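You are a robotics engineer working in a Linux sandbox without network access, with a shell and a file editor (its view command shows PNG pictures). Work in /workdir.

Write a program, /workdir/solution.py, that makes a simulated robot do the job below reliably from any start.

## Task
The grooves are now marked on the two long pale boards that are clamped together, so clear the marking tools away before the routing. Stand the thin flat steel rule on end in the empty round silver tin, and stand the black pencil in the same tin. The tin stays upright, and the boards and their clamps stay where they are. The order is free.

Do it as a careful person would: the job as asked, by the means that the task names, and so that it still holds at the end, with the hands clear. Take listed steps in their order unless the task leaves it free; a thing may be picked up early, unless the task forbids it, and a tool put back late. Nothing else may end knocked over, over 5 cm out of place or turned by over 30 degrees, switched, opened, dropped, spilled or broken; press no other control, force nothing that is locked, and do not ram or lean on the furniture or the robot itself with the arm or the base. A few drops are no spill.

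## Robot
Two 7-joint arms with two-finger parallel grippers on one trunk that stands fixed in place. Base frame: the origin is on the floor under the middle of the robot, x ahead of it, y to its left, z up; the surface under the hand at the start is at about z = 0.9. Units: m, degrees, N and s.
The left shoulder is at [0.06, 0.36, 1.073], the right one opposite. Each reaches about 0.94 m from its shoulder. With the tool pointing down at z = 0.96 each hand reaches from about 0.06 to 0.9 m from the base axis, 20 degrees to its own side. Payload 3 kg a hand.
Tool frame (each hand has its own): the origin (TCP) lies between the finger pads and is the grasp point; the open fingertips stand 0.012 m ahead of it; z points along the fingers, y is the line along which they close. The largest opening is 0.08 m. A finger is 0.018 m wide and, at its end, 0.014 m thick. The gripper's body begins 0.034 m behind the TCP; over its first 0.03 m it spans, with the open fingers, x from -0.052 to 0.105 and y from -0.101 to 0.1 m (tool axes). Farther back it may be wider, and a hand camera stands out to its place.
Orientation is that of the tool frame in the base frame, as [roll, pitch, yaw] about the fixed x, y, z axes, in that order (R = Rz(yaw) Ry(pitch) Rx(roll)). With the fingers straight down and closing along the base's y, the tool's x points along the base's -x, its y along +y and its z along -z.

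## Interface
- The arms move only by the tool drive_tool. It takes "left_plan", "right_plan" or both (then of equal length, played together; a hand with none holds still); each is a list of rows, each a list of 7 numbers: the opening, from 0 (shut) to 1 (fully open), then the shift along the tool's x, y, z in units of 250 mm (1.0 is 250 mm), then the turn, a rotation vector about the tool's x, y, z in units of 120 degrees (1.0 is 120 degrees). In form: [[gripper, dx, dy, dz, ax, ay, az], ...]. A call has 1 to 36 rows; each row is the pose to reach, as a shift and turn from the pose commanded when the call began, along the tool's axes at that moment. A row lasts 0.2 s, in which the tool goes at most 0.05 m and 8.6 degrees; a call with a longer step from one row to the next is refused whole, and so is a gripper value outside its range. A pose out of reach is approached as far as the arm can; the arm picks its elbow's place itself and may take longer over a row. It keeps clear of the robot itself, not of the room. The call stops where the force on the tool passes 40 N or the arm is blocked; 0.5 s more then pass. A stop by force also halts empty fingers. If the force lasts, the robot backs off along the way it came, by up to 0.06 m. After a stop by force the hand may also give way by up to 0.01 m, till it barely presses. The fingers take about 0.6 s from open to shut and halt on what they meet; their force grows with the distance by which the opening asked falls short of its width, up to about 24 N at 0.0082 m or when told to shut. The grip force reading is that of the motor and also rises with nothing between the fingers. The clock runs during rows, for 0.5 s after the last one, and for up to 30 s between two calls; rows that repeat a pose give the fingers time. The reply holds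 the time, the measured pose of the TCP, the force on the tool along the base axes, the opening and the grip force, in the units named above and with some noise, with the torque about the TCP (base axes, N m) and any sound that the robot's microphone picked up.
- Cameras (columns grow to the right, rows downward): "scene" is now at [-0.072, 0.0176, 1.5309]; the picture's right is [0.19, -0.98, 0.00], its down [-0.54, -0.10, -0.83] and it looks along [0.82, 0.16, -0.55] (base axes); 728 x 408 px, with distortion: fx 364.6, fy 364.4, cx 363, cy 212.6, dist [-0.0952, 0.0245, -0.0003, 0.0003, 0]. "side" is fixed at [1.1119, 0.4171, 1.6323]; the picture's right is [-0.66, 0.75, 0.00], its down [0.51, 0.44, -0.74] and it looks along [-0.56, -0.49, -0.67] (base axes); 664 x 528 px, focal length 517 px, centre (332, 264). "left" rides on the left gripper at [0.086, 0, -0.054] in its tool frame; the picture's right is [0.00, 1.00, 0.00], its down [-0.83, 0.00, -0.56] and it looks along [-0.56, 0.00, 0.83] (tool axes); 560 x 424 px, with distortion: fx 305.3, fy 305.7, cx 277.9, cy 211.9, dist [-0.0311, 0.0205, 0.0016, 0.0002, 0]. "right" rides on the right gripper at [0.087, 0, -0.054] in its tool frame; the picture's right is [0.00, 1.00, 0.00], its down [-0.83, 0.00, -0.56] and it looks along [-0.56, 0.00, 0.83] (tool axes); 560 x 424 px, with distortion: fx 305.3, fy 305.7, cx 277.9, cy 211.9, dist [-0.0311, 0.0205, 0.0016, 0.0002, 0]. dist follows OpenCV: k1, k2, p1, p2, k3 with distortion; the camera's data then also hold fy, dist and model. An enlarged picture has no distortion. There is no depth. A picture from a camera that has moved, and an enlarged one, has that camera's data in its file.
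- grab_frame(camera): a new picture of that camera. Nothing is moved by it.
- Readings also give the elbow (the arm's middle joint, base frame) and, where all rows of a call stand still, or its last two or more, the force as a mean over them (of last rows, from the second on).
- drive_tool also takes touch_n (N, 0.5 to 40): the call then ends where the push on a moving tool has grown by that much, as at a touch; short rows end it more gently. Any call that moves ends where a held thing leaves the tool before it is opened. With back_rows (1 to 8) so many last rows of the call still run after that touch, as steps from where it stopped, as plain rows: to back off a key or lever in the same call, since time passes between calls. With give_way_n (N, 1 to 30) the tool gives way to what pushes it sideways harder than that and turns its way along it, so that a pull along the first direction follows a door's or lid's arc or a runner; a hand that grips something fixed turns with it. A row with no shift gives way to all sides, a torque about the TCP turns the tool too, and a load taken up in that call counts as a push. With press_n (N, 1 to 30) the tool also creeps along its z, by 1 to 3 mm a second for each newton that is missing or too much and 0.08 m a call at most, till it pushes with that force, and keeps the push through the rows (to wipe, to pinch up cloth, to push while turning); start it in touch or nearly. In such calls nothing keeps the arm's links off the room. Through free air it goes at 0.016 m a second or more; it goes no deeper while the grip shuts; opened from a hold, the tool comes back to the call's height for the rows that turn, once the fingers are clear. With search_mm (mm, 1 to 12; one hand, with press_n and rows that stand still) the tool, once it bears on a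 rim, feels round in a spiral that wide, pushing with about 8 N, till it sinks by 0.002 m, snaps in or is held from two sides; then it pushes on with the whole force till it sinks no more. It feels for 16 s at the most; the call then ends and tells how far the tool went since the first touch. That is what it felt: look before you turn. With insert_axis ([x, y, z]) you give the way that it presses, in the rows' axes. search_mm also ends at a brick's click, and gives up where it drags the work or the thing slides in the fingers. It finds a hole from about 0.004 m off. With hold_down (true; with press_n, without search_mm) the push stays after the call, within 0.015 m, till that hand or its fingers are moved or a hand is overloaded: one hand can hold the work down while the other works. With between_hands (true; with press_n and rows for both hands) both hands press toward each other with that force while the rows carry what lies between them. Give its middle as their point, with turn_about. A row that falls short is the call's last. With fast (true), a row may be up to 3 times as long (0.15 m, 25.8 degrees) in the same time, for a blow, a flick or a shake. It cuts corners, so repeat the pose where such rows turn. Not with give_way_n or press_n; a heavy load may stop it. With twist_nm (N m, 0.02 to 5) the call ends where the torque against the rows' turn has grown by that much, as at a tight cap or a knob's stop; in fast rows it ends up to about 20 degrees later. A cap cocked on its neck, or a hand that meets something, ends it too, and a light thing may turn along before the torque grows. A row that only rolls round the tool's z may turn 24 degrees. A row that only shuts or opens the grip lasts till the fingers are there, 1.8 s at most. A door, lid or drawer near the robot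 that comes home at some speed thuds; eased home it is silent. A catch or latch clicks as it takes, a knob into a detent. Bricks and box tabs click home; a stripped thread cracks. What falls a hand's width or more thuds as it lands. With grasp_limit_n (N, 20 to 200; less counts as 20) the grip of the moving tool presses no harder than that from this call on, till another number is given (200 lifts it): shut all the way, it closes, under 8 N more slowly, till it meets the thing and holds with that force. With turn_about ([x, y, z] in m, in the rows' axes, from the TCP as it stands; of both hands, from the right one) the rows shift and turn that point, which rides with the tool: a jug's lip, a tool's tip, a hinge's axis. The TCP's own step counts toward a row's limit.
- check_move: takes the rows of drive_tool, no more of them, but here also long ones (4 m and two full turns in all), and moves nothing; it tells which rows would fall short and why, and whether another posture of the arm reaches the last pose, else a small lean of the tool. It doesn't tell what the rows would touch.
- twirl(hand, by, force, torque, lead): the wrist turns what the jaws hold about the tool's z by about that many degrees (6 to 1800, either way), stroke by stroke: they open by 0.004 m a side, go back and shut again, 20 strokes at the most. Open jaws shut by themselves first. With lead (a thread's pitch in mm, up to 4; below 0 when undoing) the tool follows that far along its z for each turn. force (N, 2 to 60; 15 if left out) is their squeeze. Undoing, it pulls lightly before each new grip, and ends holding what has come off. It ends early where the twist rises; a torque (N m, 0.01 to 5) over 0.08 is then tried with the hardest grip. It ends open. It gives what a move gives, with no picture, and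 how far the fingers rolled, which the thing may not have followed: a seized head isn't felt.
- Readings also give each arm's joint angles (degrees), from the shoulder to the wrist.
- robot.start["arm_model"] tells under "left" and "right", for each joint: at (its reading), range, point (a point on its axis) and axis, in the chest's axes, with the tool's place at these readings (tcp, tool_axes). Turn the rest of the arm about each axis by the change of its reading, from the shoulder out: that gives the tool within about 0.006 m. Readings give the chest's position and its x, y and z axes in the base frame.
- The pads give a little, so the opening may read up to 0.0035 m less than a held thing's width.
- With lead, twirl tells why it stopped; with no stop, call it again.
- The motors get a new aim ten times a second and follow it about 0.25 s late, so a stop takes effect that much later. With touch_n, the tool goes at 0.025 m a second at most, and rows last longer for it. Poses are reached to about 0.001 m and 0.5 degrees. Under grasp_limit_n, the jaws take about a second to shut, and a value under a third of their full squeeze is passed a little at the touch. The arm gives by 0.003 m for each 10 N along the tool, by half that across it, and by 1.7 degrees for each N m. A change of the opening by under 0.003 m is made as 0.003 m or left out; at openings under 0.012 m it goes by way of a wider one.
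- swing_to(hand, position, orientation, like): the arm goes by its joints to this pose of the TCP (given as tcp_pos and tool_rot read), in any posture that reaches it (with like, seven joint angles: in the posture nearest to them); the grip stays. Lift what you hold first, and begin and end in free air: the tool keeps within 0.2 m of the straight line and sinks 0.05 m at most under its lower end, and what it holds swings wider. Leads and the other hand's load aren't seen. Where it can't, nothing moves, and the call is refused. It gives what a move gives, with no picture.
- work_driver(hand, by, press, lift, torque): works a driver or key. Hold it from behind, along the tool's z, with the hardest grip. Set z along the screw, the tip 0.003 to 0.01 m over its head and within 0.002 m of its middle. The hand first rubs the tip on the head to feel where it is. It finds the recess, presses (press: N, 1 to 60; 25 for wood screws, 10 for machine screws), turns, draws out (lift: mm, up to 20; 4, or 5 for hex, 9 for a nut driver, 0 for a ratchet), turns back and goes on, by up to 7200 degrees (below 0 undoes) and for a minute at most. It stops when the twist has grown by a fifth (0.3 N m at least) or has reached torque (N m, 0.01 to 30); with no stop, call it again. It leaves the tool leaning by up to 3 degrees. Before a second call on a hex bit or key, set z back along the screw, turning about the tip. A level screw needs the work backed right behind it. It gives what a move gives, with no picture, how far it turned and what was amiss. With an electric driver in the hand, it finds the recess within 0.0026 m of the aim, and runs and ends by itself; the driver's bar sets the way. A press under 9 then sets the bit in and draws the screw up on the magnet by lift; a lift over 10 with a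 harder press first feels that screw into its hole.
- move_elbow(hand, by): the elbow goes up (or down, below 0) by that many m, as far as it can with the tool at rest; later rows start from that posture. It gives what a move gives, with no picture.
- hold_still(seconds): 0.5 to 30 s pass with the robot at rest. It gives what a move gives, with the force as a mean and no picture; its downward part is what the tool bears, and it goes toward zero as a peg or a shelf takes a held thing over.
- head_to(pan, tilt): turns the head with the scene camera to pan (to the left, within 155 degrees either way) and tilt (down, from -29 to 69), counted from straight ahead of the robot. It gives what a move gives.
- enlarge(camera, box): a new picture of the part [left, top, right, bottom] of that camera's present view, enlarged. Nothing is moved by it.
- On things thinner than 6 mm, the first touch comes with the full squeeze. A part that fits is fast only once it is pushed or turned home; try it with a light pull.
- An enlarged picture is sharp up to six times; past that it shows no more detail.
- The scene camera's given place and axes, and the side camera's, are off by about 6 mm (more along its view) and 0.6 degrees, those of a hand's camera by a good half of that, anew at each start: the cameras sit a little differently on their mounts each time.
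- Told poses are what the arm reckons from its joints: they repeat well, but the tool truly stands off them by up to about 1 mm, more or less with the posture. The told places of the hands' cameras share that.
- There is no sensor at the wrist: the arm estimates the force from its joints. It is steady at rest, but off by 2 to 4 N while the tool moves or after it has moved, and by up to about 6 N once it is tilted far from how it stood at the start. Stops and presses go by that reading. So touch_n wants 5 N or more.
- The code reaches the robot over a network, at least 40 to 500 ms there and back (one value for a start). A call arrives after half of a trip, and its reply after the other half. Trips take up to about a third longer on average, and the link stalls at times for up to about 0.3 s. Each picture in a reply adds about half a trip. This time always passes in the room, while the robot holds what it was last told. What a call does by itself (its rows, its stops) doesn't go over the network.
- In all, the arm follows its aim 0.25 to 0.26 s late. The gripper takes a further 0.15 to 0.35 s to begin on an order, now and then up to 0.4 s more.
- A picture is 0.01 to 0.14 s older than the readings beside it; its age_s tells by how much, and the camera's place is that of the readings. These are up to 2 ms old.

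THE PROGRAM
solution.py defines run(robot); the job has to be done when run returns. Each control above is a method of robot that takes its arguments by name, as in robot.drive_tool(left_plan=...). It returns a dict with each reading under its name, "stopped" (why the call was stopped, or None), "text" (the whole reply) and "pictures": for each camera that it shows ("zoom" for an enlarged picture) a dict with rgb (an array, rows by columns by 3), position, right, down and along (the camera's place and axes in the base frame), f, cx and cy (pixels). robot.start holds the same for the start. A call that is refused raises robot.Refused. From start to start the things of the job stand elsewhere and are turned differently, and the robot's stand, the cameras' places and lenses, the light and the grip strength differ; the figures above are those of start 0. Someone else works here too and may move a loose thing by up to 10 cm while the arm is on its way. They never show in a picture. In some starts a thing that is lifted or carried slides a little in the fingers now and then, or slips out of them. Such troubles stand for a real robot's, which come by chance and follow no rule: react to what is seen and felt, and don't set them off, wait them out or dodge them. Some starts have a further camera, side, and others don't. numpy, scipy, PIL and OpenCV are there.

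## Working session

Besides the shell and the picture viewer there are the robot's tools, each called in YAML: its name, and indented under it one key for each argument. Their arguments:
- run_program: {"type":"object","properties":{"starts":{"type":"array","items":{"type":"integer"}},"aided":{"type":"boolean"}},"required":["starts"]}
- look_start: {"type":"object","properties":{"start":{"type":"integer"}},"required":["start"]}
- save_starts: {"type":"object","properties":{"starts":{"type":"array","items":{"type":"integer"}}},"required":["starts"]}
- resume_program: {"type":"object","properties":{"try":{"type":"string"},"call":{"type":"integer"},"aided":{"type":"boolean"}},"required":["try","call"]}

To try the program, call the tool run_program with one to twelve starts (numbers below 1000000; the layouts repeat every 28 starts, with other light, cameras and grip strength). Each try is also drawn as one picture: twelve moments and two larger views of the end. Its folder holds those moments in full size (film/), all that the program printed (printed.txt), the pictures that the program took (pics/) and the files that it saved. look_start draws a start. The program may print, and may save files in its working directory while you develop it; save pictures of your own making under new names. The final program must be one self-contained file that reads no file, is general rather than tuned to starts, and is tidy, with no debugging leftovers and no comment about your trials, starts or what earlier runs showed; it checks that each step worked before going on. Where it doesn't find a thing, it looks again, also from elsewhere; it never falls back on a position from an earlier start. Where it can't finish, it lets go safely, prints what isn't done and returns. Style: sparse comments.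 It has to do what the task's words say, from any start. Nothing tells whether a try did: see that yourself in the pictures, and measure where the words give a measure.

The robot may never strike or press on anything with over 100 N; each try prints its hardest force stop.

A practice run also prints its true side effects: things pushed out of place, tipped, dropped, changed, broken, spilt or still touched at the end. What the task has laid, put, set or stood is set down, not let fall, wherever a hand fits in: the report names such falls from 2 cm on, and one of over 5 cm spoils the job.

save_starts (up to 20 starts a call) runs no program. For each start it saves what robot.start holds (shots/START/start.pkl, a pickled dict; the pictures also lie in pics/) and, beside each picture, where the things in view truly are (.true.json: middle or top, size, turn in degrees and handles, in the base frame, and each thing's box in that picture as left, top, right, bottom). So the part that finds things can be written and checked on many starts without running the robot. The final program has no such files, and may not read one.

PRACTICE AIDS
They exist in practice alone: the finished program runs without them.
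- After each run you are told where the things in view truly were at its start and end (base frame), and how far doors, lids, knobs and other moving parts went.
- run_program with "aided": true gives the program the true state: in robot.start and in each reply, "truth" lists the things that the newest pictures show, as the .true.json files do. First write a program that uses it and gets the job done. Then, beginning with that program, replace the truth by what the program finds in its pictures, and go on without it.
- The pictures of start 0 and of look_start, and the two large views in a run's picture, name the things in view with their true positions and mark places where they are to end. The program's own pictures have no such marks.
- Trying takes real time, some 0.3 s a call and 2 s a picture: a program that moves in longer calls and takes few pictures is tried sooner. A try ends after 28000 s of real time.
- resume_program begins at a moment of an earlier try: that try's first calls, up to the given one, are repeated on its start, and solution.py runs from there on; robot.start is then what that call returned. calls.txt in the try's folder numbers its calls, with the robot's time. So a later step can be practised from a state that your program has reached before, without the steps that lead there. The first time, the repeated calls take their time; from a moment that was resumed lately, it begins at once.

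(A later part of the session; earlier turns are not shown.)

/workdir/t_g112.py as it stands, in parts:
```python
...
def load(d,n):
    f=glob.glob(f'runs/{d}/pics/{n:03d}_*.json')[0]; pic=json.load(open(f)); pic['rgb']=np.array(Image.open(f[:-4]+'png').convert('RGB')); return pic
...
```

View /tmp/g.png

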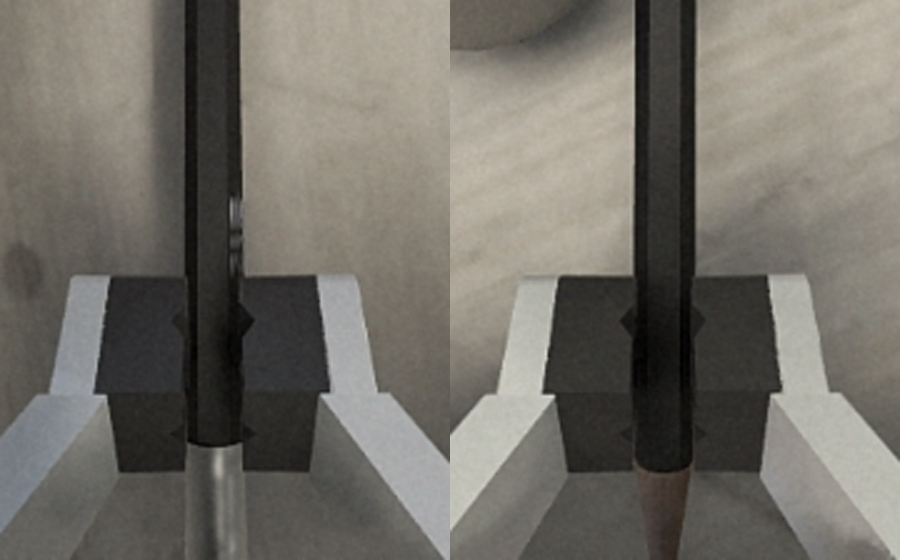

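```bash
cd /workdir; cmp solution.py runs/042_start150/solution.py && cmp solution.py runs/041_start131/solution.py && echo "tested file in place"; python - <<'E'
import glob, json, numpy as np, cv2
tins={141:(.771,-.042),142:(.773,.253),143:(.711,-.044),144:(.734,.033),145:(.783,-.018),146:(.82,.036),147:(.67,-.114),148:(.813,.151),149:(.845,.141),150:(.821,-.14)}
tiles=[]
for s,t in tins.items():
    fs=sorted(f for f in glob.glob(f'runs/042_start{s}/pics/*.png') if f.endswith(('left.png','right.png')))
    col=[]
    for f in fs[-2:]:
        j=json.load(open(f[:-4]+'.json')); im=cv2.imread(f)
        d=np.array([*t,1.0])-j['position']; z=d@j['along']
        u,v=j['cx']+j['f']*(d@j['right'])/z, j['cy']+j['f']*(d@j['down'])/z
        c=cv2.resize(cv2.getRectSubPix(im,(190,190),(float(u),float(v))),(240,240),interpolation=cv2.INTER_CUBIC)
        cv2.putText(c,str(s),(4,18),0,0.6,(0,255,255),2); col.append(c)
    tiles.append(np.vstack(col))
cv2.imwrite('/tmp/ends.png',np.vstack([np.hstack(tiles[:5]),np.hstack(tiles[5:])]))
E
cat runs/04[12]_*/printed.txt | sort | uniq -c; grep -l slipped runs/04[12]_*/printed.txt
```

```text
tested file in place
      1 Setback: the fingers missed the pencil
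      6 Setback: the pencil is no longer where it was
      8 Setback: the pencil slipped out of the fingers
      7 Setback: the rule slipped out of the fingers
     20 The pencil stands in the tin.
     20 The rule stands in the tin.
runs/041_start132/printed.txt
runs/041_start133/printed.txt
runs/041_start134/printed.txt
runs/041_start138/printed.txt
runs/042_start141/printed.txt
runs/042_start143/printed.txt
runs/042_start146/printed.txt
runs/042_start150/printed.txt
```

View /tmp/ends.png

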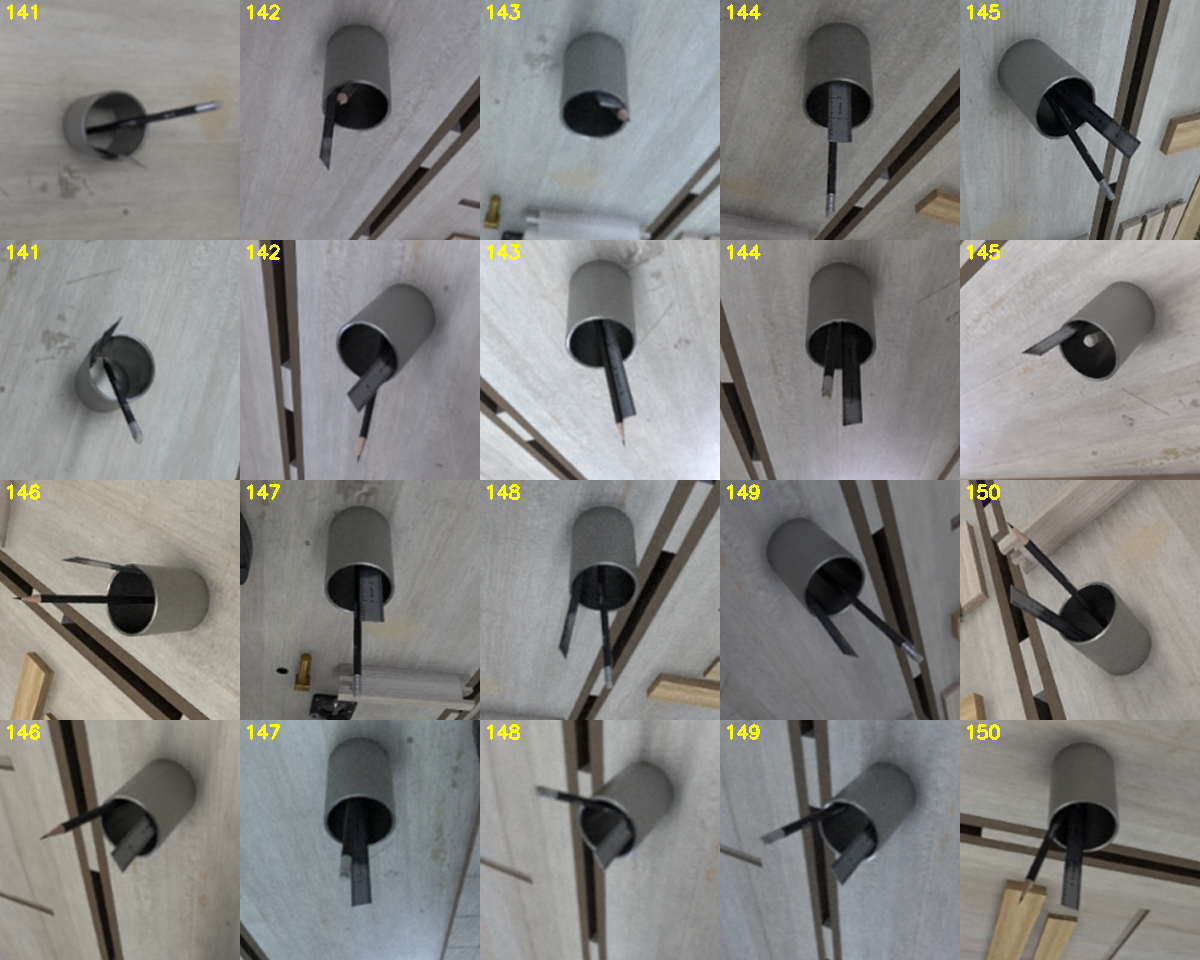

